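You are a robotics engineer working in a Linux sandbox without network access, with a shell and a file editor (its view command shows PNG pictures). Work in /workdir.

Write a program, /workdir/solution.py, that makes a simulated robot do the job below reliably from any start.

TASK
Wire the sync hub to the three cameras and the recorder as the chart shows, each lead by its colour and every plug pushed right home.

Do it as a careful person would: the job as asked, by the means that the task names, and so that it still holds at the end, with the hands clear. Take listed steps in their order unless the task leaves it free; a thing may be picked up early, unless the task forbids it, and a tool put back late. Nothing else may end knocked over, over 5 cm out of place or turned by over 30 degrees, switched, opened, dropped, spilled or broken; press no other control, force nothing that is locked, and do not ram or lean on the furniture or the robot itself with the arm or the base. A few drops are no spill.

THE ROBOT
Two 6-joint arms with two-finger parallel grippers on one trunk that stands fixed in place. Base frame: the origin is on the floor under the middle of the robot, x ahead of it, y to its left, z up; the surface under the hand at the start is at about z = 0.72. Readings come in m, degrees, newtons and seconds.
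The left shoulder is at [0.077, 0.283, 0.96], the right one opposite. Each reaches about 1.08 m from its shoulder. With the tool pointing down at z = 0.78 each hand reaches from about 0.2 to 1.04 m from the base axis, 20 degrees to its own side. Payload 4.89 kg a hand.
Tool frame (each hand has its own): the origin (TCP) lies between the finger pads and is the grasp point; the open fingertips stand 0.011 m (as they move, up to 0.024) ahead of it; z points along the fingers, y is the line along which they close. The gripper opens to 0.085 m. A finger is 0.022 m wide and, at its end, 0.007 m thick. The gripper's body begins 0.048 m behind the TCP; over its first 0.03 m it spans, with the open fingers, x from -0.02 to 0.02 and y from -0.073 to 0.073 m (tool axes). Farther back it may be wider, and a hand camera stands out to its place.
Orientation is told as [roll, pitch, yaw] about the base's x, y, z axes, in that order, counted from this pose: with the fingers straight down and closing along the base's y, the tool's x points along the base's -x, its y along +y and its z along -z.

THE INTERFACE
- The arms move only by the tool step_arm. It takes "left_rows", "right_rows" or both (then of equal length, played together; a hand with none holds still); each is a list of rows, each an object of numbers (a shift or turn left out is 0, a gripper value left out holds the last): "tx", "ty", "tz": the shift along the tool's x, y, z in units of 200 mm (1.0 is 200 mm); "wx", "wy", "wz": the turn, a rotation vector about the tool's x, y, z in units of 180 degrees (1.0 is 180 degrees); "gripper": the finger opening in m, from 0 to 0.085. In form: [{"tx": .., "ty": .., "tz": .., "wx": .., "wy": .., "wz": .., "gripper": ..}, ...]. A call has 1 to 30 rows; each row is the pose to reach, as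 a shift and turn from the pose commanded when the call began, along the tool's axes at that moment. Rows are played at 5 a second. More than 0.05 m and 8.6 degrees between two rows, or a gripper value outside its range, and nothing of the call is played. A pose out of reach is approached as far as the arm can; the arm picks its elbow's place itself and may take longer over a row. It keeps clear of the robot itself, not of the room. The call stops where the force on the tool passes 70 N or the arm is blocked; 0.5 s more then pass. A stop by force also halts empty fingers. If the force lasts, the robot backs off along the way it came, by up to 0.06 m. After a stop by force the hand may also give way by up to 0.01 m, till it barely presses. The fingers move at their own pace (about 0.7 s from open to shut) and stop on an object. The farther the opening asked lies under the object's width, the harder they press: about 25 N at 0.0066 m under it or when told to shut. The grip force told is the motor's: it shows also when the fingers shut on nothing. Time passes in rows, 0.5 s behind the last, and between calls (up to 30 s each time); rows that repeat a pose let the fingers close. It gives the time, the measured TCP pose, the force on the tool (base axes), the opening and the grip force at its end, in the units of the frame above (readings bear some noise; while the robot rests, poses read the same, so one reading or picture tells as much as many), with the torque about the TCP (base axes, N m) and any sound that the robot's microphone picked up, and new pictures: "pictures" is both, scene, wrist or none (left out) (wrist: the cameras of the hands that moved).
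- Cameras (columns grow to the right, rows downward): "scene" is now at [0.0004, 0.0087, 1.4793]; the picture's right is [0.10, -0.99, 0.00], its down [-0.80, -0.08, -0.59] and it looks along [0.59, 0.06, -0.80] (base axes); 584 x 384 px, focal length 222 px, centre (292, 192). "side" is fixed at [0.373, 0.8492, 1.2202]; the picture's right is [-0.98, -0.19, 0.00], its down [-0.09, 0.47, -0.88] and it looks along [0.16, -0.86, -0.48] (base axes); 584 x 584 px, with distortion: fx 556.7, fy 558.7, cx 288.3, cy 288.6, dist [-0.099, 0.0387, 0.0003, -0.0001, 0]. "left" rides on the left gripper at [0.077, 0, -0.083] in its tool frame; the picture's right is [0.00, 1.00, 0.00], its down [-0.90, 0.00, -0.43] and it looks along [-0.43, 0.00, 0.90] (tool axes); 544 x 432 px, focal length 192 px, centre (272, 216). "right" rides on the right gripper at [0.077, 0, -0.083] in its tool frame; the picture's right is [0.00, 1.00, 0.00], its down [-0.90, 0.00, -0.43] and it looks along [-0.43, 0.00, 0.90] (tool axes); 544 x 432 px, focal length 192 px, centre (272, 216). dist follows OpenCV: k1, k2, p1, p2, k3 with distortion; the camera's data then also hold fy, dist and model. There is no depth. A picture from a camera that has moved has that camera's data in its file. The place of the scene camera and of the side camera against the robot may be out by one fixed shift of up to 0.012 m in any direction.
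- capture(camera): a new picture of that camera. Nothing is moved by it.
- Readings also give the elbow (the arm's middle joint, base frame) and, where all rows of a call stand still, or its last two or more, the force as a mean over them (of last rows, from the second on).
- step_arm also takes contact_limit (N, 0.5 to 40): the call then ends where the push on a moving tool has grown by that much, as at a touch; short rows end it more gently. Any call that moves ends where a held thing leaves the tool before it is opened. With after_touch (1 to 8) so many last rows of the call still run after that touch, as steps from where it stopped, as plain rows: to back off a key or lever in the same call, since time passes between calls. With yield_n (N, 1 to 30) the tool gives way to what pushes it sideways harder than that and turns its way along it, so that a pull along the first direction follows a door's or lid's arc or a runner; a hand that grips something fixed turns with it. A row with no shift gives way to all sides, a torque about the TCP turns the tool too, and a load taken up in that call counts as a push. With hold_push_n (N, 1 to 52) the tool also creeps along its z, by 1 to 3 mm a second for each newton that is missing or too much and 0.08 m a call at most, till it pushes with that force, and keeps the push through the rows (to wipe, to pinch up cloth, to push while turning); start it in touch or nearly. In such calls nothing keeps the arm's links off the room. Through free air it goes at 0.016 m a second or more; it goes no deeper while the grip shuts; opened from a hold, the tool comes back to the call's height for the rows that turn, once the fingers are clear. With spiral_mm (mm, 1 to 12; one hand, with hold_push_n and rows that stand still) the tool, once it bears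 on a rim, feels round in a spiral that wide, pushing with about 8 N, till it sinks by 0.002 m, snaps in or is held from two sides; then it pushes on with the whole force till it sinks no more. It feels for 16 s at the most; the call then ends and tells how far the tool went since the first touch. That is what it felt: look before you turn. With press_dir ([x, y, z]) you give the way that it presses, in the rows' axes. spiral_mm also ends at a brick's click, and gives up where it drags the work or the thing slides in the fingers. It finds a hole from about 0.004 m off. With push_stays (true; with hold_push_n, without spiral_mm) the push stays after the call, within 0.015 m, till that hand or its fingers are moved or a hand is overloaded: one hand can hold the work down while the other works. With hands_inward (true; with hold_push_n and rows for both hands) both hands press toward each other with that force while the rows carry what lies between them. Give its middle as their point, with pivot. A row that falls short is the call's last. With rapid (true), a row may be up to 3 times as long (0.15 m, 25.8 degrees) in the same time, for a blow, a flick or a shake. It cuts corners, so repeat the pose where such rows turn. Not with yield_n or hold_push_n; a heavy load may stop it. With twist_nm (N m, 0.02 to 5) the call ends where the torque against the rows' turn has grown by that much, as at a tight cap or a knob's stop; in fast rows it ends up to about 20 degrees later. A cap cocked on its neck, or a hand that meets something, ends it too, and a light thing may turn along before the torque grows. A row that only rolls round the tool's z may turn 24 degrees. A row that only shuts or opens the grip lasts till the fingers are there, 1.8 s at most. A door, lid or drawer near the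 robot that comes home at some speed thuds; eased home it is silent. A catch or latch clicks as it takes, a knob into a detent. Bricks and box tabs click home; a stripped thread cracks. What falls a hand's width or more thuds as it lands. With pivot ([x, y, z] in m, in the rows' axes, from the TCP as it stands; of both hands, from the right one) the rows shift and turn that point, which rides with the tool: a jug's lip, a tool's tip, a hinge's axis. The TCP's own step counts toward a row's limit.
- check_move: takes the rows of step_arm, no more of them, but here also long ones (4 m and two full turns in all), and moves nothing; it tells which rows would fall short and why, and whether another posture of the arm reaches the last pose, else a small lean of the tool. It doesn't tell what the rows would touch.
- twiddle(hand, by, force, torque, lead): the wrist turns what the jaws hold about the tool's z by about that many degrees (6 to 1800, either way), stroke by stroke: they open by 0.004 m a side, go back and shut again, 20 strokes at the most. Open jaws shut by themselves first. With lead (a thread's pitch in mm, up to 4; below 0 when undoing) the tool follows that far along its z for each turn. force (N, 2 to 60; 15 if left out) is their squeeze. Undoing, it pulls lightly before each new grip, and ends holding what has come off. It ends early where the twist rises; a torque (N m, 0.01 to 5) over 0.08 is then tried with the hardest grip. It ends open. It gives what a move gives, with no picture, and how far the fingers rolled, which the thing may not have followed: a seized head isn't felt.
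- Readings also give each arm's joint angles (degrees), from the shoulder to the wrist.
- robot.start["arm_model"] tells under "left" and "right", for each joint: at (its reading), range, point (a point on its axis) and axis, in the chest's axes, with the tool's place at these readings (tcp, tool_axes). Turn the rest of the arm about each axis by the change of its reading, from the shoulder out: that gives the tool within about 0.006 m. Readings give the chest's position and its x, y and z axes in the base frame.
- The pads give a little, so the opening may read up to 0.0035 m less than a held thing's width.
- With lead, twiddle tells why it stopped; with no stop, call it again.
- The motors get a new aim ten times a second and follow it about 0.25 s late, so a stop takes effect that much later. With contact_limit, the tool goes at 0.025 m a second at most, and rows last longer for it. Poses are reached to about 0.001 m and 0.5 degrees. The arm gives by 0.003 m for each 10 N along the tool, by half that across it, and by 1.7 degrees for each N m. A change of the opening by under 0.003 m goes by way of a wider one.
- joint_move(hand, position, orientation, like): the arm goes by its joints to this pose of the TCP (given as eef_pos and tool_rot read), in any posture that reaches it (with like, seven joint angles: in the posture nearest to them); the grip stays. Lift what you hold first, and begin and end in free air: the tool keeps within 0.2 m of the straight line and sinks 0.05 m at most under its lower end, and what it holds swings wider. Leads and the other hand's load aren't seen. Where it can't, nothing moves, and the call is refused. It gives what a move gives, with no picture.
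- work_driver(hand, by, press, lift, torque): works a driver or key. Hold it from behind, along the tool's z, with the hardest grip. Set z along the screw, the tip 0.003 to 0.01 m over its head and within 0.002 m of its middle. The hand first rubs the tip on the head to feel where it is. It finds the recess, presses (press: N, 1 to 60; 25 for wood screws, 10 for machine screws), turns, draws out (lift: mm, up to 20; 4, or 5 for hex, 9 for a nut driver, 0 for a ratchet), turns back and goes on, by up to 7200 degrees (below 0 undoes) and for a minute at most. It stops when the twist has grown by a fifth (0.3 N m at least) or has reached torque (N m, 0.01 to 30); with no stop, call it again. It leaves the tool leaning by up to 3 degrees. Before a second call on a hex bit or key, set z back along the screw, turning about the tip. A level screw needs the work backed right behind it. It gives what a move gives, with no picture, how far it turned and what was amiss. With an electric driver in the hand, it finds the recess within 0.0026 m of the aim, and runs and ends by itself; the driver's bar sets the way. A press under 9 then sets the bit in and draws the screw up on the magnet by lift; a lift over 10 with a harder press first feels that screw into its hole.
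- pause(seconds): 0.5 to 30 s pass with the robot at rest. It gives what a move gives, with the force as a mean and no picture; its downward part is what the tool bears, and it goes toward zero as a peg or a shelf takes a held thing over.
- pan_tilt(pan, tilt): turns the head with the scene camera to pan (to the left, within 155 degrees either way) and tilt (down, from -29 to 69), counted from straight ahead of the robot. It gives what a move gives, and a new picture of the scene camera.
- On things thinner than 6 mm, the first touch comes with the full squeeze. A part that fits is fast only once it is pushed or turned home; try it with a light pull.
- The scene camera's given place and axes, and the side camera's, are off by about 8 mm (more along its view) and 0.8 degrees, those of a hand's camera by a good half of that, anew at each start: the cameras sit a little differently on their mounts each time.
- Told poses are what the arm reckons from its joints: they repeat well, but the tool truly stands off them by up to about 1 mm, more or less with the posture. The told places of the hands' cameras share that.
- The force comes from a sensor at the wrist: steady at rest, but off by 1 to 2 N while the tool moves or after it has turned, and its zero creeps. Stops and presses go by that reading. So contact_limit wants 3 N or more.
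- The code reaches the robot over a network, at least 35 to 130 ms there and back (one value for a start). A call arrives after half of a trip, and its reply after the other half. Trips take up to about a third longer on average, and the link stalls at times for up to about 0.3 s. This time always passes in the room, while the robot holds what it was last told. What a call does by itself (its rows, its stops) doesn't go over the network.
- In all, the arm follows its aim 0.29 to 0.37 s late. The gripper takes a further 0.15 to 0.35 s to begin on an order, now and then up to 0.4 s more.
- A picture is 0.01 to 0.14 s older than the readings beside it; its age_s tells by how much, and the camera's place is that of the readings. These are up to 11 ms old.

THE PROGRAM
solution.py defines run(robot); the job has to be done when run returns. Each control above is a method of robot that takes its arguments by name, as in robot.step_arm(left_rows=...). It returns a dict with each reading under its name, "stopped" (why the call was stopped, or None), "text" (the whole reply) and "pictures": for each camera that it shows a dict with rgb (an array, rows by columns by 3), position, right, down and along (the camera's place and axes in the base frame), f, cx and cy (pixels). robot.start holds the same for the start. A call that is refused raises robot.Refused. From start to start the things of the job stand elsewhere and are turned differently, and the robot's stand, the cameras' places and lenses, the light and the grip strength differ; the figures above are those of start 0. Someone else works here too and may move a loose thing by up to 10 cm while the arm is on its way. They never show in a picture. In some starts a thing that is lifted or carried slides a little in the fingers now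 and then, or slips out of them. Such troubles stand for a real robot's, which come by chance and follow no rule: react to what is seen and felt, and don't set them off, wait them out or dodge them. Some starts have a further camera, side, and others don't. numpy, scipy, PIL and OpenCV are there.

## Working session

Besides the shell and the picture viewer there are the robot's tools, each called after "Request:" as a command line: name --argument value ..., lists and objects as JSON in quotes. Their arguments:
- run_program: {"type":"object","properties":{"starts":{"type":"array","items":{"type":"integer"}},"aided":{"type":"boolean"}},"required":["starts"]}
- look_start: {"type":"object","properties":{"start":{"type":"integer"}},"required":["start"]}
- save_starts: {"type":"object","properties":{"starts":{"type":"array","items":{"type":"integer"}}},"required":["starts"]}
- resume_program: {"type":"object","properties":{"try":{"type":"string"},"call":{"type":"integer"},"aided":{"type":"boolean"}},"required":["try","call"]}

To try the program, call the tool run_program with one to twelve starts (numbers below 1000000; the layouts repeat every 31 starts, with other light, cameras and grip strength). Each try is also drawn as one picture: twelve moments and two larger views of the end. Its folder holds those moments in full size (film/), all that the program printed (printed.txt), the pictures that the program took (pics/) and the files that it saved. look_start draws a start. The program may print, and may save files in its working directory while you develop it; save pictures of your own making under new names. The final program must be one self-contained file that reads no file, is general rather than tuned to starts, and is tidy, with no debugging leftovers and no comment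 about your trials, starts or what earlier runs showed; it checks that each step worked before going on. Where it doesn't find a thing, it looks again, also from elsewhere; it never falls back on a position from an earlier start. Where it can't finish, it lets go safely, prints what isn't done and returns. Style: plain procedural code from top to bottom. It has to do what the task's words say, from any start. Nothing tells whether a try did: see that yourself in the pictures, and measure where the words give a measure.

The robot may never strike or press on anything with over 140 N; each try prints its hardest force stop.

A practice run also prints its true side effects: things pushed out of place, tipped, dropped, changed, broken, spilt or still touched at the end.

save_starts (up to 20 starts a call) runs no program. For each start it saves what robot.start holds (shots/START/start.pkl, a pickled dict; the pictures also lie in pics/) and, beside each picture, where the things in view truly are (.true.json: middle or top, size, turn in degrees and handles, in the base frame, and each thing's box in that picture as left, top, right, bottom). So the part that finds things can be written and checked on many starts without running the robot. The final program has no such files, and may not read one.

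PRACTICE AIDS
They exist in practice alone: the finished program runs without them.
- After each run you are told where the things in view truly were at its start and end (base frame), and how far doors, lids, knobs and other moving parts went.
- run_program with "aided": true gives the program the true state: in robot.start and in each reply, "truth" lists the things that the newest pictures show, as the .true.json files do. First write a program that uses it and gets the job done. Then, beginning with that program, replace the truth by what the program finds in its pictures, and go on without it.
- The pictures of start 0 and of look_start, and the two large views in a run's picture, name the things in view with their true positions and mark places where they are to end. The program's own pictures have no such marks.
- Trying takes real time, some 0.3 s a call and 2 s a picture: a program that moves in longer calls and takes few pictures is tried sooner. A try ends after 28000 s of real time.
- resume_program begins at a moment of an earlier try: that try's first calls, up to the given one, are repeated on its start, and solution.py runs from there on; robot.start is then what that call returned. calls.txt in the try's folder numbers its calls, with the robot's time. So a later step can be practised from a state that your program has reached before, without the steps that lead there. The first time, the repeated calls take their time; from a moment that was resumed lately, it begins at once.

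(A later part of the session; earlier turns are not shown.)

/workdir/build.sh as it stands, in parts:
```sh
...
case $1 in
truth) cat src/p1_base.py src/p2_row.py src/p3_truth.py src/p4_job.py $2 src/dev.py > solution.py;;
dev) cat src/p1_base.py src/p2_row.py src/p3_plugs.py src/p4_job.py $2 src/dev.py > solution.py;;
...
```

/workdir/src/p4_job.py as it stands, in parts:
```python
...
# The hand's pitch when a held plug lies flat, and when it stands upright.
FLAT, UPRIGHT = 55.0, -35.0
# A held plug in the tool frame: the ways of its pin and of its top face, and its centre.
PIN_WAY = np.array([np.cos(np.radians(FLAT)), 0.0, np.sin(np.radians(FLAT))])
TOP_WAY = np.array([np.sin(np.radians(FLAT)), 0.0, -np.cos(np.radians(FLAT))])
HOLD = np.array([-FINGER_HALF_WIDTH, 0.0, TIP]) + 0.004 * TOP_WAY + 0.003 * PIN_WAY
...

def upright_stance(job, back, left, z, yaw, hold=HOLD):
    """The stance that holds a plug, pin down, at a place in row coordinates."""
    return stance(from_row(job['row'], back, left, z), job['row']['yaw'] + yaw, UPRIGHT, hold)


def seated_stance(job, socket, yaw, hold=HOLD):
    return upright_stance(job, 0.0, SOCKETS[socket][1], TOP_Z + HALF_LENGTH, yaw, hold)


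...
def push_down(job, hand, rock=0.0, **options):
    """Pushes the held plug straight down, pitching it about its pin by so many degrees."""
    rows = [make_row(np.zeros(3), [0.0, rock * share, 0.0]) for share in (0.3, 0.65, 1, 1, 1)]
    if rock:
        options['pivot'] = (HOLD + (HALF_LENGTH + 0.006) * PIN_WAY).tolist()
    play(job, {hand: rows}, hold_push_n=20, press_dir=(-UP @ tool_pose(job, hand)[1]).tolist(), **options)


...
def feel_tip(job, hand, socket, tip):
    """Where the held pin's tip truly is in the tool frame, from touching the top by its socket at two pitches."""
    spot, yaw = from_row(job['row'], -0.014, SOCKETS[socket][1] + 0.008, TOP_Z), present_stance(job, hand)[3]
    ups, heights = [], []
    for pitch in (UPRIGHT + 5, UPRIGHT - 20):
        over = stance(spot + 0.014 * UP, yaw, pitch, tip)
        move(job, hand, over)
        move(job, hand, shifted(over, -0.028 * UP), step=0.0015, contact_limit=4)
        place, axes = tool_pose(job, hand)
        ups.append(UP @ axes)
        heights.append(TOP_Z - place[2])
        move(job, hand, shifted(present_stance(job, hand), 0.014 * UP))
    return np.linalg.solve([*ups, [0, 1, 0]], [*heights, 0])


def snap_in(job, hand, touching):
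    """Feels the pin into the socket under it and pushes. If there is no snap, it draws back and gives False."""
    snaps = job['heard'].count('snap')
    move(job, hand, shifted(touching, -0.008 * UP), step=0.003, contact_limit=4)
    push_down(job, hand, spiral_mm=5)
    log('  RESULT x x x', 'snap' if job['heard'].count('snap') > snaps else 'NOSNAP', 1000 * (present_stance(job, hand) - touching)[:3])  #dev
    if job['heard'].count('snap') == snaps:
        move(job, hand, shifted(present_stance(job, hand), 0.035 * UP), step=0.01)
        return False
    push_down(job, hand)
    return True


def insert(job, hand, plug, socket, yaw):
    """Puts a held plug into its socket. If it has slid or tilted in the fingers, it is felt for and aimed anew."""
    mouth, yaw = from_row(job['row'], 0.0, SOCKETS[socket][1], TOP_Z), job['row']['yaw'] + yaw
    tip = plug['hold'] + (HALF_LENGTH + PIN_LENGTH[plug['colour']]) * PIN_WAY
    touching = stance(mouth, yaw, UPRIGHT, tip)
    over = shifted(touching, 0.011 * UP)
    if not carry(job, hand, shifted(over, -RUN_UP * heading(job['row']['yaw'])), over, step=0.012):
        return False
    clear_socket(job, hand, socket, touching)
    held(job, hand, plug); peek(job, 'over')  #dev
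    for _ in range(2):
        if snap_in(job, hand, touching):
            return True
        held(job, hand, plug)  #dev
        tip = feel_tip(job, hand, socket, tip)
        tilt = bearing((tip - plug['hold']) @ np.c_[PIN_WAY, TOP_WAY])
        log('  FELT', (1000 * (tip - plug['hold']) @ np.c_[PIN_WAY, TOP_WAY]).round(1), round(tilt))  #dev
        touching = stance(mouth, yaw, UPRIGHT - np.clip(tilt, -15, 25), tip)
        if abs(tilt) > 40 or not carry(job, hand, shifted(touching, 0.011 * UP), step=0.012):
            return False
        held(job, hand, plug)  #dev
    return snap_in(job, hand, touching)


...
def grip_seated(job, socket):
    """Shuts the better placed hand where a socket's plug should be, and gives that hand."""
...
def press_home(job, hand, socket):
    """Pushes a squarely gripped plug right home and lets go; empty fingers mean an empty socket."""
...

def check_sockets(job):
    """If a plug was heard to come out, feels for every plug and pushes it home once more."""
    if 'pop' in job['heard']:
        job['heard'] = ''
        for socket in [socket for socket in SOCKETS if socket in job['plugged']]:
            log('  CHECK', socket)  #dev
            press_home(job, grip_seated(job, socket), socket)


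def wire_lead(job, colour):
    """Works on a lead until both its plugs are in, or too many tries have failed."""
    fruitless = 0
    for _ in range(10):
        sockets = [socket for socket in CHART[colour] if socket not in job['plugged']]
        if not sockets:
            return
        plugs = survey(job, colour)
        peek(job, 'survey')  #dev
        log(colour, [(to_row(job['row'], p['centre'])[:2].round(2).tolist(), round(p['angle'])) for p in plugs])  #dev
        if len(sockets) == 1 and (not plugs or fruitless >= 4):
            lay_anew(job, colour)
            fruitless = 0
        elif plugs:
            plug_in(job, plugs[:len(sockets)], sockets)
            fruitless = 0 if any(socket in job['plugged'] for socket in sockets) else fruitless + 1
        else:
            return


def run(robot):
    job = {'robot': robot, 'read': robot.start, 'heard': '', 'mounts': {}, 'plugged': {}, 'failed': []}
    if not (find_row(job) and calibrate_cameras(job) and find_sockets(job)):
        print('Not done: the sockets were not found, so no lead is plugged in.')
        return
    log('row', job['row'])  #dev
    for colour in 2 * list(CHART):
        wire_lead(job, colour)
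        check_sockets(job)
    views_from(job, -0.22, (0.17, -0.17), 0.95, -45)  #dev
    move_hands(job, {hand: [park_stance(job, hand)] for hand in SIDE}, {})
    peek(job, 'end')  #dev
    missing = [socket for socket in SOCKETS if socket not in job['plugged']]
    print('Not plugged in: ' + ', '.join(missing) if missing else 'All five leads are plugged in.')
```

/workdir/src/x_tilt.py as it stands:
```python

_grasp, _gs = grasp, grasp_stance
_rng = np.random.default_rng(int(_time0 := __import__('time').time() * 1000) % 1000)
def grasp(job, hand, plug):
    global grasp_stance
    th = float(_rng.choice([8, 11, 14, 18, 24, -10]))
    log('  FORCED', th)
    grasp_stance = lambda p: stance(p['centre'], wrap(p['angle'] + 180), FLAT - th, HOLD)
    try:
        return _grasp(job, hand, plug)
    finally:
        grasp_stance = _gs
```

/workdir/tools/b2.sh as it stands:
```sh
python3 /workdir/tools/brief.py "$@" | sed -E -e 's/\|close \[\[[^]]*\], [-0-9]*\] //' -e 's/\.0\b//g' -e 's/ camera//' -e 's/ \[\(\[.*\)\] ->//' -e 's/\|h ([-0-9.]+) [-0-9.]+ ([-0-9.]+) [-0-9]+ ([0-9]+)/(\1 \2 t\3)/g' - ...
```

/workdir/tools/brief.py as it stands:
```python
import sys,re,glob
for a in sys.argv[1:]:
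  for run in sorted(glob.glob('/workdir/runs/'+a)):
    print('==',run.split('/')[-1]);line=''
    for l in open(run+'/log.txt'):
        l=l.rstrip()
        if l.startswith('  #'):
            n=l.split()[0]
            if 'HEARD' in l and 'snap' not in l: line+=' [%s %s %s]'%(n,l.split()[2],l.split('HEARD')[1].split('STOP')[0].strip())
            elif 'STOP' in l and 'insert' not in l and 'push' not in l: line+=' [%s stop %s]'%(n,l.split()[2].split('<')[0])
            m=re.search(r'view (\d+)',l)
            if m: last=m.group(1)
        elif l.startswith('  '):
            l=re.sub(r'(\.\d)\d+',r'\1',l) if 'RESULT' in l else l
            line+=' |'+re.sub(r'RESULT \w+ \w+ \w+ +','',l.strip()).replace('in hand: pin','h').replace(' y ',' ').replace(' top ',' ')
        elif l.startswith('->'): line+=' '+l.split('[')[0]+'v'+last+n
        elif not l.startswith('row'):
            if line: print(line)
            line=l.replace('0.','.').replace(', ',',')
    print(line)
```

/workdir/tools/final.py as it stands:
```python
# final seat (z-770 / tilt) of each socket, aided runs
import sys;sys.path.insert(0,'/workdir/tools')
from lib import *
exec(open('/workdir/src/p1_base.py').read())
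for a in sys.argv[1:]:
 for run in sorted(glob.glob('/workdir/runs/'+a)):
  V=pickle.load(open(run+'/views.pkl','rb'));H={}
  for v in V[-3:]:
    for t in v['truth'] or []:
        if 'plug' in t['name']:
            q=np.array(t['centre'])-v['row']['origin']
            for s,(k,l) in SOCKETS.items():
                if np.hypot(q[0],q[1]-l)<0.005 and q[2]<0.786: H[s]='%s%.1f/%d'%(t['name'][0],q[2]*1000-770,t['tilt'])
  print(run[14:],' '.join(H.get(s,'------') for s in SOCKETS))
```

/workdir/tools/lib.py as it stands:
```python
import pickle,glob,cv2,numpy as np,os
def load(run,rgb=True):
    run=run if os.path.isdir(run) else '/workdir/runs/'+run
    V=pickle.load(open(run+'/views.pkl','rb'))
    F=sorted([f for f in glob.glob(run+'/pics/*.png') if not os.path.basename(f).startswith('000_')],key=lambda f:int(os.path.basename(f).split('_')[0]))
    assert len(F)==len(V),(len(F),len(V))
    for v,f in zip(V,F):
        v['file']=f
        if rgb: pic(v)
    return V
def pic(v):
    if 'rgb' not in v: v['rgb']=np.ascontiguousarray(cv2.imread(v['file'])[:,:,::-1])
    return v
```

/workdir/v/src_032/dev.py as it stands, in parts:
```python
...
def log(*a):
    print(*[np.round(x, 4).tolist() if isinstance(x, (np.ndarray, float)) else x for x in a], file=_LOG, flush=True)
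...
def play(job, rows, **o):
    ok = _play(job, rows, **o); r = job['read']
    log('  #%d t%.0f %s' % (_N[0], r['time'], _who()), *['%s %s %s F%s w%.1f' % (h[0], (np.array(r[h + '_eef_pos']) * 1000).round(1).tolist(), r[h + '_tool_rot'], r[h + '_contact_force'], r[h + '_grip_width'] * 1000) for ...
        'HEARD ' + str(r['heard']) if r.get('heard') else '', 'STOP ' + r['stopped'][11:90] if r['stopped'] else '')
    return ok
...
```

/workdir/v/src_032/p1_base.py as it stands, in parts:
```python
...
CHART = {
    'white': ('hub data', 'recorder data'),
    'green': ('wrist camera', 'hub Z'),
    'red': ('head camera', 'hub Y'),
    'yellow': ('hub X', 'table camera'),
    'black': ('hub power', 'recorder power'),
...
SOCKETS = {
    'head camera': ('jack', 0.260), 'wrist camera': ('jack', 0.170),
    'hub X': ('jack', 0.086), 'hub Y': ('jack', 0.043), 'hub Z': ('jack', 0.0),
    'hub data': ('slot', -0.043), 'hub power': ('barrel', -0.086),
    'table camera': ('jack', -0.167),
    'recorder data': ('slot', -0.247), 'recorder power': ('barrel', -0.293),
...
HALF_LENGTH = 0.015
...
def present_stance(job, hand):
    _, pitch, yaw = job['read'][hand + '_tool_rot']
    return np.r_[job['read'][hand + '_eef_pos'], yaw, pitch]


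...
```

```bash
cd /workdir && cat src/p2_row.py src/p3_plugs.py; grep -n "def insert" -A42 v/src_032/p4_job.py
```

```text
# ---------------------------------------------------------------- cameras

# Straight edges of the open gripper's outline, on its +y half (tool frame, mm).
GRIPPER_EDGES = np.array([
    [[9.8, 43.3, 10.2], [9.4, 49.3, 11.1]],
    [[-3.7, 42.8, 11.8], [6.0, 42.8, 11.8]],
    [[-11.0, 43.0, -21.7], [-11.0, 43.1, 7.4]],
    [[10.3, 8.7, -47.6], [10.3, 14.5, -47.6]],
    [[10.3, 0.9, -49.5], [10.2, 6.8, -47.8]],
    [[12.7, 74.0, -39.5], [12.9, 73.0, -46.5]],
    [[7.1, 62.4, -30.4], [7.1, 67.5, -32.3]],
    [[7.9, 55.7, -4.1], [7.6, 56.1, -20.4]],
]) / 1000


def take_view(job, camera):
    """A picture with its camera's place; for a hand camera, by its calibrated mount."""
    picture = job['robot'].capture(camera=camera)['pictures'][camera]
    view = {'camera': camera, 'rgb': np.asarray(picture['rgb']), 'f': picture['f'],
            'centre': np.array([picture['cx'], picture['cy']]) - 0.5,
            'place': np.array(picture['position']),
            'axes': np.c_[picture['right'], picture['down'], picture['along']]}
    if camera in job['mounts']:
        place, axes = tool_pose(job, camera)
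        mount = job['mounts'][camera]
        view.update(place=place + axes @ mount['place'], axes=axes @ mount['axes'], tool=(place, axes))
    return view


def project(view, points):
    local = (points - view['place']) @ view['axes']
    return local[..., :2] / np.maximum(local[..., 2:], 1e-3) * view['f'] + view['centre']


def point_at_height(view, pixel, z):
    ray = view['axes'] @ np.r_[(pixel - view['centre']) / view['f'], 1.0]
    return view['place'] + ray * (z - view['place'][2]) / ray[2]


def sample(image, pixels):
    return ndimage.map_coordinates(image, [pixels[..., 1], pixels[..., 0]], order=1, mode='nearest')


def grey(view):
    return cv2.cvtColor(view['rgb'], cv2.COLOR_RGB2GRAY).astype(np.float32)


def gripper_outline(view, error):
    """The mount for a mounting error, and there the outline's pixels with their outward normals."""
    mount = dict(view, place=CAMERA_PLACE + CAMERA_AXES @ error[:3],
                 axes=CAMERA_AXES @ Rotation.from_rotvec(error[3:]).as_matrix())
    ends = project(mount, np.concatenate([GRIPPER_EDGES, GRIPPER_EDGES[:, ::-1] * [1, -1, 1]]))
    span = ends[:, 1] - ends[:, 0]
    pixels = ends[:, :1] + np.linspace(0, 1, 7)[:, None] * span[:, None]
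    normals = span[:, ::-1] * [1, -1] / np.linalg.norm(span, axis=1, keepdims=True)
    return mount, pixels.reshape(-1, 2), np.repeat(normals, 7, axis=0)


def fit_mount(views):
    """Where a hand camera truly sits on its tool, from the outline of the dark, open gripper."""
    view = views[0]
    image = np.max([grey(v) for v in views], axis=0)
    image = np.minimum(image, np.percentile(image[:len(image) // 2], 20))
    soft = cv2.GaussianBlur(np.log(image + 10), (0, 0), 2.0)

    def contrast(shift):
        _, pixels, normals = gripper_outline(view, np.r_[shift, 0, 0, 0])
        return np.sum(sample(soft, pixels + 3 * normals) - sample(soft, pixels - 3 * normals))

    across = np.arange(-0.016, 0.017, 0.002)
    error = np.r_[max(itertools.product(across, across, np.arange(-0.024, 0.025, 0.003)), key=contrast), 0, 0, 0]
    sharp = cv2.GaussianBlur(image, (0, 0), 0.7)
    for reach in (6, 3, 2):
        _, pixels, normals = gripper_outline(view, error)
        steps = np.arange(-reach, reach + 0.1, 0.25)
        lines = pixels[:, None] + steps[:, None] * normals[:, None]
        rise = sample(sharp, lines + 0.5 * normals[:, None]) - sample(sharp, lines - 0.5 * normals[:, None])
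        peak = np.maximum(rise - 0.7 * rise.max(axis=1, keepdims=True), 1e-9)
        edges = pixels + normals * (peak @ steps / peak.sum(axis=1))[:, None]
        seen = (rise.max(axis=1) > 4) & np.all((lines > 1) & (lines < np.array(image.shape[::-1]) - 2), axis=(1, 2))

        def misfit(change):
            _, pixels, normals = gripper_outline(view, error + change)
            return np.r_[np.sum((edges - pixels) * normals, axis=1)[seen], 100 * (error + change)[3:]]

        fit = least_squares(misfit, np.zeros(6), loss='soft_l1', f_scale=0.4, x_scale=0.001)
        error = error + fit.x
    if np.sum(np.abs(fit.fun) < 0.8) < 0.5 * len(edges):
        return None
    return gripper_outline(view, error)[0]


# ---------------------------------------------------------------- the row of devices
# Row coordinates: behind the line of sockets, left of the hub's middle, height over the floor.

def from_row(row, back, left, z):
    back, left, z = (a[..., None] for a in np.broadcast_arrays(back, left, z))
    return row['origin'] + back * heading(row['yaw']) + left * heading(row['yaw'] + 90) + z * UP


def to_row(row, points):
    return (points - row['origin']) @ np.c_[heading(row['yaw']), heading(row['yaw'] + 90), UP]


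def row_through(points, lefts):
    """The row that has the given points at the given places along it, and their misfits."""
    along = (lefts - lefts.mean()) @ (points - points.mean(axis=0))
    yaw = wrap(bearing(along) - 90)
    origins = (points - np.outer(lefts, heading(yaw + 90))) * [1, 1, 0]
    return {'origin': origins.mean(axis=0), 'yaw': yaw}, np.linalg.norm(origins - origins.mean(axis=0), axis=1)


def rough_row(view):
    """The row of devices, from its three blue cameras."""
    red, green, blue = cv2.split(cv2.GaussianBlur(view['rgb'], (0, 0), 0.8).astype(np.float32) + 4)
    lefts = np.array([left for name, (_, left) in SOCKETS.items() if 'camera' in name])
    best, least = None, 0.02
    for ratio in (1.3, 1.45, 1.6):
        mask = (blue > ratio * green) & (blue > ratio ** 2 * red) & (blue > 35)
        mask = cv2.morphologyEx(mask.astype(np.uint8), cv2.MORPH_CLOSE, np.ones((3, 1)))
        _, _, stats, middles = cv2.connectedComponentsWithStats(mask)
        points = []
        for area, middle in zip(stats[1:, cv2.CC_STAT_AREA], middles[1:]):
            point = point_at_height(view, middle, TOP_Z - 0.007)
            if 0.035 < np.sqrt(area) * np.linalg.norm(point - view['place']) / view['f'] < 0.1:
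                points.append(point)
        for three in itertools.permutations(points, 3):
            row, misfits = row_through(np.array(three), lefts)
            if abs(row['yaw']) < 35 and misfits.max() < least:
                best, least = row, misfits.max()
    return best


def socket_template(kind, cell):
    """A socket from above: a light rim round a dark hole."""
    x, y = np.meshgrid(*(np.arange(-n, n + 1) * cell * 1000 for n in
                         {'jack': (13, 13), 'barrel': (15, 15), 'slot': (21, 15)}[kind]), indexing='ij')
    outside = {'jack': np.hypot(x, y) - 2.7, 'barrel': np.hypot(x, y) - 3.7,
               'slot': np.maximum(abs(x) - 7, abs(y) - 3.25)}[kind]
    return (np.exp(-outside ** 2 / 0.5) - 0.5 / (1 + np.exp(4 * outside))).astype(np.float32)


def exact_row(row, views):
    """The row of devices, from the sockets in close views."""
    cell = 0.0005
    backs, lefts = np.arange(-0.05, 0.08, cell), np.arange(-0.36, 0.33, cell)
    grid = from_row(row, backs[:, None], lefts, TOP_Z)
    matches = {kind: np.zeros(grid.shape[:2], np.float32) for kind, _ in SOCKETS.values()}
    for view in views:
        pixels = project(view, grid).astype(np.float32)
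        image = cv2.remap(grey(view), pixels, None, cv2.INTER_CUBIC)
        usable = np.all(abs(pixels - view['centre']) < view['centre'] - 15, axis=2)
        usable &= np.linalg.norm(grid - view['place'], axis=2) < 0.22
        for kind in matches:
            template = socket_template(kind, cell)
            match = np.pad(cv2.matchTemplate(image, template, cv2.TM_CCOEFF_NORMED),
                           [(n // 2, n // 2) for n in template.shape])
            matches[kind] += usable * np.maximum(match, 0) ** 4
    spread = {kind: cv2.GaussianBlur(np.minimum(m, 0.2), (0, 0), 2) for kind, m in matches.items()}
    trials = []
    for slant in np.radians(np.arange(-3, 3.1, 0.25)):
        offsets = [np.round(np.array([-slant * left, left]) / cell).astype(int) for _, left in SOCKETS.values()]
        votes = sum(np.roll(spread[kind], -offset, (0, 1)) for (kind, _), offset in zip(SOCKETS.values(), offsets))
        votes *= abs(lefts) < 0.05
        trials.append((votes.max(), np.unravel_index(votes.argmax(), votes.shape) + np.array(offsets)))
    found = []
    for (kind, left), (i, j) in zip(SOCKETS.values(), max(trials, key=lambda trial: trial[0])[1]):
        window = np.s_[max(i - 5, 0):max(i + 6, 0), j - 5:j + 6]
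        match = matches[kind][window]
        if match.size and match.max() > 0.04:
            weights = np.maximum(match - 0.3 * match.max(), 0)
            found.append((np.tensordot(weights, grid[window], 2) / weights.sum(), left))
    if len(found) < 7:
        return None
    row, misfits = row_through(*map(np.array, zip(*found)))
    return row if np.median(misfits) < 0.0012 else None


def camera_stance(job, back, left, z, pitch):
    """The stance that puts a hand's camera at a place in row coordinates."""
    return stance(from_row(job['row'], back, left, z), job['row']['yaw'], pitch, CAMERA_PLACE)


def views_from(job, back, lefts, z, pitch):
    """A view from each hand, side by side and with open fingers."""
    move_hands(job, {hand: [camera_stance(job, back, left, z, pitch)] for hand, left in zip(SIDE, lefts)},
               dict.fromkeys(SIDE, OPEN))
    return [take_view(job, hand) for hand in SIDE]


def find_row(job):
    """Finds the devices roughly with the head's camera, the arms spread out of its sight."""
    move_hands(job, {'left': [np.array([0.42, 0.6, 1.05, 0, 0])], 'right': [np.array([0.35, -0.75, 1.05, 0, 0])]}, {})
    job['row'] = rough_row(take_view(job, 'scene'))
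    for pan, tilt in ((0, 45), (-20, 45), (20, 45), (-8, 60), (-8, 32)):
        if job['row'] is None:
            job['robot'].pan_tilt(pan=pan, tilt=tilt)
            job['row'] = rough_row(take_view(job, 'scene'))
    return job['row'] is not None


def calibrate_cameras(job):
    """Finds both hand cameras' mounts, with the grippers seen against the light bench."""
    views = views_from(job, -0.25, (0.2, -0.2), 1.08, 0)
    job['row'] = rough_row(views[0]) or job['row']
    for back, left in ((-0.30, 0.2), (-0.34, 0.14), (-0.26, 0.26)):
        views += views_from(job, back, (left, -left), 0.89, 10)
        mounts = {hand: fit_mount([view for view in views if view['camera'] == hand]) for hand in SIDE}
        if all(mounts.values()):
            job['mounts'] = mounts
            return True
    return False


def find_sockets(job):
    """Makes the row exact, from close views of its sockets."""
    views = []
    for back, shift in ((-0.10, 0.0), (-0.085, 0.03), (-0.115, -0.03)):
        for lefts in np.array([[0.26, -0.08], [0.10, -0.24]]) + shift:
            views += views_from(job, back, lefts, 0.89, -15)
        row = exact_row(job['row'], views)
        if row:
            job['row'] = row
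            return True
    return False


# ---------------------------------------------------------------- finding plugs
# A plug is its colour, the centre of its body and the bearing of its pin.

SURVEY_CELL = 0.0015
# What hides the bench: the devices (row coordinates) and the open gripper's +y half (tool frame).
DEVICE_BOXES = [((-0.037, 0.1), (-0.319, 0.29), (BENCH_Z, TOP_Z))]
DEVICE_BOXES += [((-0.047, 0.0), (left - 0.013, left + 0.013), (BENCH_Z + 0.008, TOP_Z - 0.008))
                 for name, (_, left) in SOCKETS.items() if 'camera' in name]
GRIPPER_BOXES = [((-0.012, 0.012), (0.0415, 0.057), (-0.025, 0.013)),
                 ((-0.02, 0.012), (0.036, 0.075), (-0.07, -0.024)),
                 ((-0.03, 0.012), (0.0, 0.075), (-0.11, -0.046))]


def colour_scores(view, grid, usable):
    """For each lead, how much each point of a grid has its colour: 0 for bare bench, 1 for a plug."""
    pixels = project(view, grid).astype(np.float32)
    image = cv2.remap(view['rgb'], pixels, None, cv2.INTER_LINEAR)
    _, nearest = ndimage.distance_transform_edt(~ndimage.binary_erosion(usable, iterations=3), return_indices=True)
    mirrored = np.clip(2 * nearest - np.indices(usable.shape), 0, np.array(usable.shape)[:, None, None] - 1)
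    filled = np.where(usable[..., None], image, np.median(image[usable], axis=0).astype(np.uint8))[tuple(mirrored)]
    size = int(0.04 / np.linalg.norm(grid[0, 1] - grid[0, 0])) * 2 + 1
    ratios = image / (cv2.medianBlur(filled, size) + np.float32(1))
    red, green, blue = cv2.split(ratios)
    most = ratios.max(axis=2)
    overexposed = (image > 245) & (most[..., None] > 1.06)
    least = (ratios + overexposed).min(axis=2)
    scores = {'white': (least - 1.08 - np.maximum(most - least - 0.15, 0)) / 0.2,
              'black': (0.72 - most - np.maximum(most - least - 0.05, 0) * 1.5) / 0.25,
              'green': (np.minimum(green - red, 1.3 * (green - blue)) - 0.05) / 0.3,
              'yellow': (green - blue - 3 * np.maximum(green - 0.9 * red, 0) - 0.1) / 0.5,
              'red': (red - green - 1.2 * abs(green - blue) - 0.07) / 0.42}
    return {colour: np.clip(score, 0, 1) * usable for colour, score in scores.items()}


def behind_boxes(eye, points, boxes):
    """Which points of a grid the boxes hide from an eye."""
    rays = np.moveaxis(points - eye + 1e-9, -1, 0).astype(np.float32, order='C')
    hidden = False
    for box in boxes:
        low, high = np.float32(np.transpose(box) - eye)[..., None, None] / rays
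        hidden |= np.minimum(low, high).max(axis=0, initial=0) < np.maximum(low, high).min(axis=0, initial=1)
    return hidden


def bench_scores(job, view, grid):
    """The colour scores of a grid over the bench, left at 0 where the view doesn't show the bench."""
    hidden = np.any(abs(project(view, grid) - view['centre']) > view['centre'], axis=2)
    hidden |= behind_boxes(to_row(job['row'], view['place']), to_row(job['row'], grid), DEVICE_BOXES)
    place, axes = view['tool']
    for half in (axes, axes * [1, -1, 1]):
        hidden |= behind_boxes((view['place'] - place) @ half, (grid - place) @ half, GRIPPER_BOXES)
    if hidden.mean() > 0.9:
        return dict.fromkeys(CHART, np.zeros(hidden.shape, np.float32))
    return colour_scores(view, grid, ~hidden)


def plug_template(angle, cell, slack):
    """Weights that give 1 on a plug's body with nothing of its colour beside it."""
    steps = np.arange(-int(0.03 / cell), int(0.03 / cell) + 1) * cell
    along = abs(steps[:, None] * np.cos(angle) + steps * np.sin(angle))
    across = abs(steps * np.cos(angle) - steps[:, None] * np.sin(angle))
    outside = np.maximum(along - HALF_LENGTH, across - HALF_HEIGHT)
    body = np.clip(0.5 - outside / cell, 0, 1)
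    rim = np.clip(1 - abs(outside - slack) / 0.003, 0, 1) * (across > 0.005)
    return (body / body.sum() - rim / rim.sum()).astype(np.float32)


def cable_strength(score, cell, index, angle, length):
    """How plainly a piece of cable of this length leaves the plug at this index in this direction."""
    arcs = np.arange(0.0, length, 0.004)[:, None] * np.exp(1j * np.radians(np.arange(-24, 25, 2)))
    points = (0.024 + arcs + 1j * np.linspace(-0.002, 0.002, 25)) * np.exp(1j * angle) / cell
    strengths = sample(score, index[::-1] + np.dstack([points.imag, points.real])).max(axis=1)
    return min(2 * np.median(strengths), 1.0)


def plugs_in(job, colour, grid, score, slack):
    """The plugs of a colour on a grid that runs along the row's axes, the plainest first."""
    cell = np.linalg.norm(grid[0, 1] - grid[0, 0])
    angles = np.radians(np.arange(0, 180, 10))
    soft = cv2.GaussianBlur(score, (0, 0), 0.001 / cell)
    fits = np.array([cv2.filter2D(soft, -1, plug_template(angle, cell, slack), borderType=cv2.BORDER_CONSTANT)
                     for angle in angles])
    best = fits.max(axis=0)
    plugs = []
    for index in np.argwhere((best > 0.64) & (best == ndimage.maximum_filter(best, int(0.028 / cell)))):
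        near = np.s_[max(index[0] - 4, 0):index[0] + 5, max(index[1] - 4, 0):index[1] + 5]
        weights = np.maximum(fits[(slice(None), *near)] - best[tuple(index)] + 0.08, 0)
        centre = np.tensordot(weights.sum(axis=0), grid[near], 2) / weights.sum()
        axis = np.angle(weights.sum(axis=(1, 2)) @ np.exp(2j * angles)) / 2
        ends = [(*(cable_strength(score, cell, index, way, length) for length in (0.01, 0.042)), way)
                for way in (axis, axis + np.pi)]
        (*strays, _), (stub, cable, away) = sorted(ends, key=lambda end: end[0] + 0.7 * end[1])
        angle = wrap(job['row']['yaw'] + np.degrees(away) + 180)
        if colour == 'white':
            centre -= 0.003 * heading(angle)  # Its broad, bright blade passes for part of the body.
        # A kinked cable shows as a mere stub. That will do in front of the devices, where only leads lie.
        if cable > 0.3 or (stub > 0.6 and abs(to_row(job['row'], centre)[1]) < 0.33):
            plugs.append({'colour': colour, 'centre': np.r_[centre[:2], BENCH_Z + HALF_HEIGHT], 'angle': angle,
                          'dbg': (best[tuple(index)], cable, strays[1], stub, strays[0]),  #dev
                          'plainness': best[tuple(index)] + 0.15 * (stub + cable - sum(strays))})
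    return sorted(plugs, key=lambda plug: -plug['plainness'])


def plugs_on_bench(job, colour, views):
    """The plugs of a colour in views from high above; notes where the other leads lie."""
    grid = from_row(job['row'], np.arange(-0.5, 0.03, SURVEY_CELL)[:, None], np.arange(-0.53, 0.53, SURVEY_CELL),
                    BENCH_Z + 0.009)
    found, others = [], np.zeros(grid.shape[:2], bool)
    for view in views:
        scores = bench_scores(job, view, grid)
        steep = np.linalg.norm((grid - view['place'])[..., :2], axis=2) < view['place'][2] - BENCH_Z
        found += plugs_in(job, colour, grid, scores.pop(colour) * steep, slack=0.006)
        others |= steep & (np.max(list(scores.values()), axis=0) > 0.5)
    job['others'] = grid[others]
    plugs = []
    for plug in sorted(found, key=lambda plug: -plug['plainness']):
        if all(np.linalg.norm(plug['centre'] - other['centre']) > 0.02 for other in plugs):
            plugs.append(plug)
    return plugs


def plug_from_close(job, plug, view):
    """The plug as a close view shows it, or None if it isn't there."""
    back, left, _ = to_row(job['row'], plug['centre'])
    steps = np.arange(-0.08, 0.08, 0.0008)
    grid = from_row(job['row'], back + steps[:, None], left + steps, BENCH_Z + 0.009)
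    plugs = plugs_in(job, plug['colour'], grid, bench_scores(job, view, grid)[plug['colour']], slack=0.004)
    return next((seen for seen in plugs if np.linalg.norm(seen['centre'] - plug['centre']) < 0.03), None)


def survey(job, colour):
    """A lead's plugs that lie on the bench; looks from other places while it sees none."""
    for back, left, z in ((-0.25, 0.2, 1.1), (-0.32, 0.11, 1.03), (-0.2, 0.33, 1.05)):
        plugs = plugs_on_bench(job, colour, views_from(job, back, (left, -left), z, 5))
        if plugs:
            return plugs
    return []


70:def insertion_yaws(socket, wide):
71-    """The hand's yaws that suit a socket, the best first; a plug held across its width needs a quarter turn."""
72-    if wide:
73-        return [90.0 if socket == 'recorder data' else -90.0]
74-    if 'hub' in socket or 'data' in socket:
75-        return [0.0]
76-    inward = -np.sign(SOCKETS[socket][1])
77-    return [30 * inward, 0.0, -20 * inward]
78-
79-
80-def choose(job, plugs, sockets):
81-    """The plug, socket, hand and yaw that make the easiest next step."""
82-    options = []
83-    for plug, socket, hand in itertools.product(plugs, sockets, SIDE):
84-        for rank, yaw in enumerate(insertion_yaws(socket, plug['colour'] == 'white')):
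85-            start, end = grasp_stance(plug), shifted(seated_stance(job, socket, yaw), 0.08 * UP)
86-            margins = np.array([reach_margin(hand, start), reach_margin(hand, end)])
87-            cost = np.maximum(0.02 - margins, 0) @ [100, 1000] - np.minimum(margins, 0.15).sum()
88-            cost += 0.3 * np.linalg.norm((end - start)[:3]) + 0.1 * rank + 0.5 * ('hub' in socket)
89-            cost += cramped(job, plug) + 3 * crowding(job, plug) + 0.8 * failures(job, plug)
90-            options.append((cost, plug, socket, hand, yaw))
91-    return min(options, key=lambda option: option[0])[1:]
92-
93-
94-def clear_place(job, plug):
95-    """A place near a plug with room to grip it, even if its stiff cable turns it back as it lies now."""
96-    back, left, z = to_row(job['row'], plug['centre'])
97-    anchors = [SOCKETS[socket][1] for socket in CHART[plug['colour']] if socket in job['plugged']]
98-    options = []
99-    for to_back, to_left in itertools.product(np.arange(-0.39, -0.11, 0.01), left + np.arange(-0.06, 0.061, 0.02)):
100-        moved = dict(plug, centre=from_row(job['row'], to_back, to_left, z))
101-        cost = np.hypot(to_back - back + 0.04, to_left - left) + 5 * max(abs(to_left) - 0.33, 0)
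102-        cost += 2 * crowding(job, moved)
103-        cost += cramped(job, dict(plug, centre=from_row(job['row'], to_back + 0.03, to_left, z)))
104-        cost += sum(9 * max(np.hypot(to_back, to_left - anchor) - TETHER, 0) for anchor in anchors)
105-        options.append((cost, moved['centre']))
106-    return min(options, key=lambda option: option[0])[1]
107-
108-
109-def pinch_out(job, hand, plug):
110-    """Pinches an awkward plug between its ends, from the front, and moves it to a clear place."""
111-    goal = pinch_stance(job, plug)
112-    away = -heading(goal[3])
--
212:def insert(job, hand, plug, socket, yaw):
213-    """Feels the pin into its socket and pushes until it snaps; a plug that jams part way in is rocked."""
214-    touching = shifted(seated_stance(job, socket, yaw, plug['hold']), PIN_LENGTH[plug['colour']] * UP)
215-    over = shifted(touching, 0.011 * UP)
216-    if not carry(job, hand, shifted(over, -RUN_UP * heading(job['row']['yaw'])), over, step=0.012):
217-        return False
218-    clear_socket(job, hand, socket, touching)
219-    held(job, hand, plug); peek(job, 'over')  #dev
220-    snaps = job['heard'].count('snap')
221-    move(job, hand, shifted(touching, -0.008 * UP), step=0.003, contact_limit=4)
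222-    push_down(job, hand, spiral_mm=5)
223-    for rock in (5, 5, 6, -8, -8, -5, -5):
224-        if job['heard'].count('snap') == snaps and present_stance(job, hand)[2] < touching[2] - 0.003:
225-            log('  NOSNAP rock', rock, round(1000 * (present_stance(job, hand) - touching)[2], 1))  #dev
226-            push_down(job, hand, rock)
227-    log('  RESULT', plug['colour'], socket, 'snap' if job['heard'].count('snap') > snaps else 'NOSNAP', 1000 * ((present_stance(job, hand) - touching)[:3] + PIN_LENGTH[plug['colour']] * UP))  #dev
228-    if job['heard'].count('snap') == snaps:
229-        move(job, hand, shifted(present_stance(job, hand), 0.03 * UP), step=0.01)
230-        return False
231-    push_down(job, hand)
232-    return True
233-
234-
235-def way_out(job, seated):
236-    """The stances by which a hand leaves a seated plug: toward the front, and steeply so as to hook no loop."""
237-    away = -heading(seated[3])
238-    return [shifted(seated, 0.03 * away + 0.03 * UP),
239-            shifted(seated, 0.06 * away - 0.05 * heading(job['row']['yaw']) + 0.13 * UP)]
240-
241-
242-def let_go(job, hand):
243-    set_grip(job, hand, 0.028)
244-    move(job, hand, *way_out(job, present_stance(job, hand)), step=0.02)
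245-
246-
247-def grip_seated(job, socket):
248-    """Shuts the better placed hand where a socket's plug should be, and gives that hand."""
249-    goal = seated_stance(job, socket, job['plugged'][socket])
250-    hand = better_hand(goal)
251-    near, far = way_out(job, goal)
252-    move(job, OTHER[hand], park_stance(job, OTHER[hand]))
253-    if move(job, hand, far, near, grip=0.028):
254-        move(job, hand, goal, step=0.008, contact_limit=8)
```

```bash
cd /workdir && cp v/solution_027.py solution.py && grep -h "push_down<snap_in" runs/036_*/log.txt | sed -E 's/.*w[0-9.]+ //' | sed -E 's/[0-9.]+/N/g' | sort | uniq -c | sort -rn | head -20; grep -h "push_down<snap_in" runs/036_start153/log.txt | head -12
```

```text
     75  
     29 HEARD snap STOP row N (right hand): it sank and bears again, or is held from two sides; the com
     14  STOP row N (left hand): it sank and bears again, or is held from two sides; the comm
     12  STOP row N (right hand): it sank and bears again, or is held from two sides; the com
      9 HEARD snap STOP row N (left hand): it sank and bears again, or is held from two sides; the comm
      4  STOP row N (left hand): the arm was blocked (forearm on something outside); the comm
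      3  STOP row N (right hand): the arm was blocked (forearm on something outside); the com
      2 HEARD snap STOP row N (right hand): the arm was blocked (forearm on something outside); the com
      2 HEARD snap STOP row N (left hand): the arm was blocked (forearm on something outside); the comm
  #38 t56 push_down<snap_in r [767.9, -268.8, 793.9] [0.6, -38.0, 90.7] F[0.0, 0.4, 2.0] w18.9 HEARD snap STOP row 5 (right hand): it sank and bears again, or is held from two sides; the com
  #39 t58 push_down<snap_in r [768.1, -269.2, 793.5] [0.5, -38.8, 90.9] F[-5.0, 1.4, 18.6] w19.1  
  #66 t112 push_down<snap_in l [751.8, -42.9, 794.3] [0.3, -36.4, -0.9] F[-0.1, -0.2, 1.8] w14.7 HEARD snap STOP row 5 (left hand): it sank and bears again, or is held from two sides; the comm
  #67 t114 push_down<snap_in l [751.4, -43.1, 793.9] [0.3, -37.2, -0.8] F[-5.6, 3.7, 19.5] w15.1  
  #97 t168 push_down<snap_in l [746.7, 182.1, 798.7] [0.6, -35.9, -31.7] F[-1.9, 0.0, 3.3] w14.7  STOP row 5 (left hand): it sank and bears again, or is held from two sides; the comm
  #109 t188 push_down<snap_in l [750.0, 180.0, 794.8] [-0.1, -31.6, -30.3] F[1.0, 0.1, 1.4] w14.7 HEARD snap STOP row 5 (left hand): it sank and bears again, or is held from two sides; the comm
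  #110 t190 push_down<snap_in l [750.2, 179.7, 794.1] [0.0, -32.6, -30.5] F[-1.8, -0.1, 18.5] w14.7  
  #137 t244 push_down<snap_in l [742.0, 1.8, 804.2] [-0.6, -35.1, 0.0] F[-2.0, -5.0, 8.8] w14.7  
  #149 t264 push_down<snap_in l [742.8, 0.4, 782.8] [-0.1, -62.6, 0.1] F[-0.7, -0.4, 2.4] w14.7 HEARD snap STOP row 5 (left hand): it sank and bears again, or is held from two sides; the comm
  #150 t266 push_down<snap_in l [742.5, 0.4, 782.5] [-0.3, -63.5, 0.3] F[-3.8, 1.4, 18.6] w14.7  
  #180 t322 push_down<snap_in l [750.2, 269.0, 791.6] [0.5, -38.1, -29.0] F[-0.6, -0.1, 1.1] w14.7 HEARD snap STOP row 5 (left hand): it sank and bears again, or is held from two sides; the comm
  #181 t323 push_down<snap_in l [749.9, 269.3, 790.9] [0.7, -39.0, -29.3] F[-5.5, 0.2, 20.2] w15.1  
```

```bash
cd /workdir && python3 - <<'E'
p='src/p4_job.py'; s=open(p).read()
def rep(a,b):
    global s
    assert s.count(a)==1,(a,s.count(a)); s=s.replace(a,b)
rep("""FLAT, UPRIGHT = 55.0, -35.0
""","""FLAT, UPRIGHT = 55.0, -35.0
# At a lower pitch than this over a socket, the forearm would come too near the bench.
LOWEST_PITCH = -53.0
""")
rep("def upright_stance(job, back, left, z, yaw, hold=HOLD):","def upright_stance(job, back, left, z, yaw):")
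rep("job['row']['yaw'] + yaw, UPRIGHT, hold)","job['row']['yaw'] + yaw, UPRIGHT, HOLD)")
rep("def seated_stance(job, socket, yaw, hold=HOLD):","def seated_stance(job, socket, yaw):")
rep("TOP_Z + HALF_LENGTH, yaw, hold)","TOP_Z + HALF_LENGTH, yaw)")
rep('''    """Pushes the held plug straight down, pitching it about its pin by so many degrees."""''',
    '''    """Pushes the held plug straight down, pitching it about its pin by so many degrees. False if that was stopped."""''')
rep("    play(job, {hand: rows}, hold_push_n=20","    return play(job, {hand: rows}, hold_push_n=20")
rep("for pitch in (UPRIGHT + 5, UPRIGHT - 20):","for pitch in (LOWEST_PITCH + 25, LOWEST_PITCH):")
rep('''def snap_in(job, hand, touching):
    """Feels the pin into the socket under it and pushes. If there is no snap, it draws back and gives False."""
''','''def snap_in(job, hand, touching, spiral_mm):
    """Feels the pin into the socket under it and pushes; a plug that jams part way in is rocked.

    If there is no snap, it draws back and gives False.
    """
''')
rep('''    push_down(job, hand, spiral_mm=5)
''','''    sank = not push_down(job, hand, spiral_mm=spiral_mm)
    for rock in (5, 5, 5, -8, -8, -5):
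        if sank and job['heard'].count('snap') == snaps and present_stance(job, hand)[4] + rock > LOWEST_PITCH:
            log('  NOSNAP rock', rock, round(1000 * (present_stance(job, hand) - touching)[2], 1))  #dev
            push_down(job, hand, rock)
''')
rep("        if snap_in(job, hand, touching):","        if snap_in(job, hand, touching, spiral_mm=3):")
rep("    return snap_in(job, hand, touching)","    return snap_in(job, hand, touching, spiral_mm=5)")
rep("UPRIGHT - np.clip(tilt, -15, 25), tip)","np.clip(UPRIGHT - tilt, LOWEST_PITCH, -15), tip)")
rep('''def check_sockets(job):
    """If a plug was heard to come out, feels for every plug and pushes it home once more."""
    if 'pop' in job['heard']:
        job['heard'] = ''
        for socket in [socket for socket in SOCKETS if socket in job['plugged']]:
            log('  CHECK', socket)  #dev
            press_home(job, grip_seated(job, socket), socket)
''','''def check_sockets(job):
    """Feels for every plug and pushes it home once more."""
    job['heard'] = ''
    for socket in [socket for socket in SOCKETS if socket in job['plugged']]:
        log('  CHECK', socket)  #dev
        press_home(job, grip_seated(job, socket), socket)


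def free_sockets(job, colour):
    return [socket for socket in CHART[colour] if socket not in job['plugged']]
''')
rep("        sockets = [socket for socket in CHART[colour] if socket not in job['plugged']]\n","        sockets = free_sockets(job, colour)\n")
rep('''    for colour in 2 * list(CHART):
        wire_lead(job, colour)
        check_sockets(job)
''','''    for out_of_turn, colour in itertools.product((False, True), CHART):
        if free_sockets(job, colour):
            wire_lead(job, colour)
            # A plug pops as it comes out, and work out of turn may have loosened one.
            if out_of_turn or 'pop' in job['heard']:
                check_sockets(job)
''')
open(p,'w').write(s)
E
./build.sh dev src/x_tilt.py
```

```text
1034 solution.py
```

Request:
run_program --starts '[153,149,157,140]' --aided true

```text
start 153: the program ran to its end; ended at 1051 s after 538 calls; force stops 0; side effects: none; picture: runs/037_start153/film.png
truly, at the start (base frame, m): red sync lead middle [0.463, -0.004, 0.723]; red plug middle [0.504, 0.241, 0.727], turned -9.0 degrees; red plug middle [0.423, -0.25, 0.727], turned 171.0 degrees; white sync lead middle [0.602, -0.017, 0.723]; white plug middle [0.563, 0.227, 0.727], turned 10.0 degrees; white plug middle [0.661, -0.255, 0.728], turned -159.0 degrees; yellow sync lead middle [0.675, -0.138, 0.724]; yellow plug middle [0.717, 0.104, 0.727], turned 0.0 degrees; yellow plug middle [0.608, -0.376, 0.727], turned 169.0 degrees; black sync lead middle [0.685, 0.116, 0.723]; black plug middle [0.713, 0.359, 0.727], turned -7.0 degrees; black plug middle [0.652, -0.128, 0.727], turned 177.0 degrees; green sync lead middle [0.675, 0.023, 0.724]; green plug middle [0.667, 0.271, 0.727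], turned 0.0 degrees; green plug middle [0.677, -0.221, 0.727], turned 168.0 degrees; yellow pattern block middle [0.511, 0.397, 0.732], turned -86.0 degrees
truly, at the end (base frame, m): red sync lead middle [0.806, 0.122, 0.828]; red plug middle [0.767, 0.26, 0.775], turned 58.0 degrees; red plug middle [0.767, 0.043, 0.775], turned -180.0 degrees; white sync lead middle [0.81, -0.13, 0.796]; white plug middle [0.767, -0.042, 0.778], turned 0.0 degrees; white plug middle [0.767, -0.247, 0.778], turned 179.0 degrees; yellow sync lead middle [0.837, -0.034, 0.833]; yellow plug middle [0.767, 0.086, 0.775], turned -1.0 degrees; yellow plug middle [0.767, -0.167, 0.775], turned 121.0 degrees; black sync lead middle [0.789, -0.159, 0.799]; black plug middle [0.767, -0.086, 0.777], turned 0.0 degrees; black plug middle [0.767, -0.293, 0.777], turned 120.0 degrees; green sync lead middle [0.817, 0.027, 0.817]; green plug middle [0.767, 0.17, 0.775], turned 61.0 degrees; green plug middle [0.767, 0.0, 0.775], turned -89.0 degrees; white pattern block middle [0.511, 0.525, 0.732], turned -90.0 degrees
All five leads are plugged in.

start 149: the program ran to its end; ended at 917 s after 455 calls; force stops 0; side effects: none; picture: runs/037_start149/film.png
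truly, at the start (base frame, m): red sync lead middle [0.473, 0.028, 0.723]; red plug middle [0.501, 0.275, 0.727], turned -6.0 degrees; red plug middle [0.446, -0.22, 0.727], turned 174.0 degrees; white sync lead middle [0.567, -0.026, 0.723]; white plug middle [0.544, 0.219, 0.727], turned 6.0 degrees; white plug middle [0.592, -0.271, 0.727], turned -174.0 degrees; yellow sync lead middle [0.65, 0.122, 0.724]; yellow plug middle [0.703, 0.363, 0.727], turned -11.0 degrees; yellow plug middle [0.593, -0.119, 0.727], turned 170.0 degrees; black sync lead middle [0.626, 0.053, 0.723]; black plug middle [0.625, 0.299, 0.727], turned 1.0 degrees; black plug middle [0.631, -0.194, 0.727], turned 178.0 degrees; green sync lead middle [0.676, 0.022, 0.724]; green plug middle [0.645, 0.267, 0.727], turned 11.0 degrees; green plug middle [0.659, -0.225, 0.727], turned 172.0 degrees; yellow pattern block middle [0.511, 0.447, 0.732], turned -86.0 degrees
truly, at the end (base frame, m): red sync lead middle [0.804, 0.167, 0.827]; red plug middle [0.767, 0.31, 0.775], turned 59.0 degrees; red plug middle [0.767, 0.093, 0.775], turned -180.0 degrees; white sync lead middle [0.815, -0.069, 0.797]; white plug middle [0.767, 0.007, 0.777], turned 0.0 degrees; white plug middle [0.767, -0.197, 0.778], turned 180.0 degrees; yellow sync lead middle [0.834, 0.019, 0.833]; yellow plug middle [0.767, 0.136, 0.775], turned 0.0 degrees; yellow plug middle [0.767, -0.117, 0.775], turned 121.0 degrees; black sync lead middle [0.791, -0.109, 0.799]; black plug middle [0.768, -0.036, 0.778], turned 0.0 degrees; black plug middle [0.767, -0.243, 0.777], turned 119.0 degrees; green sync lead middle [0.812, 0.086, 0.78]; green plug middle [0.767, 0.22, 0.775], turned 61.0 degrees; green plug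 middle [0.767, 0.05, 0.775], turned 90.0 degrees; white pattern block middle [0.511, 0.575, 0.732], turned -90.0 degrees
All five leads are plugged in.

start 157: the program ran to its end; ended at 796 s after 417 calls; force stops 0; side effects: none; picture: runs/037_start157/film.png
truly, at the start (base frame, m): red sync lead middle [0.674, -0.33, 0.724]; red plug middle [0.606, -0.092, 0.727], turned 12.0 degrees; red plug middle [0.736, -0.569, 0.727], turned -166.0 degrees; white sync lead middle [0.653, -0.138, 0.724]; white plug middle [0.678, 0.106, 0.727], turned -1.0 degrees; white plug middle [0.578, -0.369, 0.727], turned 150.0 degrees; yellow sync lead middle [0.687, -0.263, 0.724]; yellow plug middle [0.635, -0.027, 0.728], turned 26.0 degrees; yellow plug middle [0.663, -0.506, 0.727], turned 168.0 degrees; black sync lead middle [0.737, -0.158, 0.723]; black plug middle [0.726, 0.088, 0.727], turned 6.0 degrees; black plug middle [0.748, -0.405, 0.727], turned -177.0 degrees; green sync lead middle [0.784, -0.227, 0.723]; green plug middle [0.767, 0.022, 0.727], turned 4.0 degrees; green plug middle [0.8, -0.475, 0.727], turned -176.0 degrees; yellow pattern block middle [0.611, 0.197, 0.732], turned -86.0 degrees
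truly, at the end (base frame, m): red sync lead middle [0.904, -0.078, 0.831]; red plug middle [0.867, -0.157, 0.775], turned 179.0 degrees; red plug middle [0.867, 0.06, 0.775], turned 58.0 degrees; white sync lead middle [0.914, -0.313, 0.822]; white plug middle [0.867, -0.243, 0.778], turned 1.0 degrees; white plug middle [0.868, -0.447, 0.778], turned 180.0 degrees; yellow sync lead middle [0.87, -0.235, 0.828]; yellow plug middle [0.867, -0.114, 0.775], turned -1.0 degrees; yellow plug middle [0.867, -0.367, 0.775], turned 121.0 degrees; black sync lead middle [0.886, -0.359, 0.81]; black plug middle [0.867, -0.286, 0.777], turned 0.0 degrees; black plug middle [0.867, -0.493, 0.778], turned 120.0 degrees; green sync lead middle [0.933, -0.144, 0.824]; green plug middle [0.867, -0.03, 0.775], turned 60.0 degrees; green plug middle [0.867, -0.2, 0.775], turned 180.0 degrees; white pattern block middle [0.611, 0.325, 0.732], turned -90.0 degrees
All five leads are plugged in.

start 140: the program ran to its end; ended at 801 s after 421 calls; force stops 0; side effects: none; picture: runs/037_start140/film.png
truly, at the start (base frame, m): red sync lead middle [0.592, -0.429, 0.723]; red plug middle [0.547, -0.184, 0.727], turned 10.0 degrees; red plug middle [0.637, -0.674, 0.727], turned -170.0 degrees; white sync lead middle [0.669, -0.291, 0.723]; white plug middle [0.704, -0.046, 0.727], turned -8.0 degrees; white plug middle [0.635, -0.535, 0.727], turned 172.0 degrees; yellow sync lead middle [0.741, -0.429, 0.723]; yellow plug middle [0.724, -0.181, 0.727], turned 4.0 degrees; yellow plug middle [0.759, -0.678, 0.727], turned -176.0 degrees; black sync lead middle [0.778, -0.251, 0.723]; black plug middle [0.79, -0.008, 0.727], turned 4.0 degrees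; black plug middle [0.758, -0.494, 0.727], turned 176.0 degrees; green sync lead middle [0.801, -0.34, 0.724]; green plug middle [0.75, -0.104, 0.728], turned 25.0 degrees; green plug middle [0.782, -0.585, 0.727], turned 174.0 degrees; yellow pattern block middle [0.611, 0.097, 0.732], turned -86.0 degrees
truly, at the end (base frame, m): red sync lead middle [0.93, -0.176, 0.815]; red plug middle [0.867, -0.257, 0.775], turned 178.0 degrees; red plug middle [0.867, -0.04, 0.775], turned 58.0 degrees; white sync lead middle [0.916, -0.414, 0.804]; white plug middle [0.868, -0.546, 0.778], turned 180.0 degrees; white plug middle [0.867, -0.343, 0.778], turned -1.0 degrees; yellow sync lead middle [0.932, -0.326, 0.84]; yellow plug middle [0.867, -0.214, 0.775], turned -1.0 degrees; yellow plug middle [0.867, -0.467, 0.775], turned 121.0 degrees; black sync lead middle [0.888, -0.458, 0.802]; black plug middle [0.866, -0.386, 0.777], turned 1.0 degrees; black plug middle [0.867, -0.593, 0.778], turned 121.0 degrees; green sync lead middle [0.934, -0.241, 0.831]; green plug middle [0.867, -0.13, 0.775], turned 61.0 degrees; green plug middle [0.867, -0.3, 0.775], turned 179.0 degrees; white pattern block middle [0.611, 0.225, 0.732], turned -90.0 degrees
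All five leads are plugged in.
```

```bash
cd /workdir && grep -c blocked runs/037_*/log.txt; grep -h blocked runs/037_*/log.txt | cut -c1-200; bash tools/b2.sh 'runs/037_*' | cut -c1-260; python3 tools/final.py 'runs/037_*' | cut -c1-260
```

```text
runs/037_start140/log.txt:0
runs/037_start149/log.txt:0
runs/037_start153/log.txt:0
runs/037_start157/log.txt:0
```

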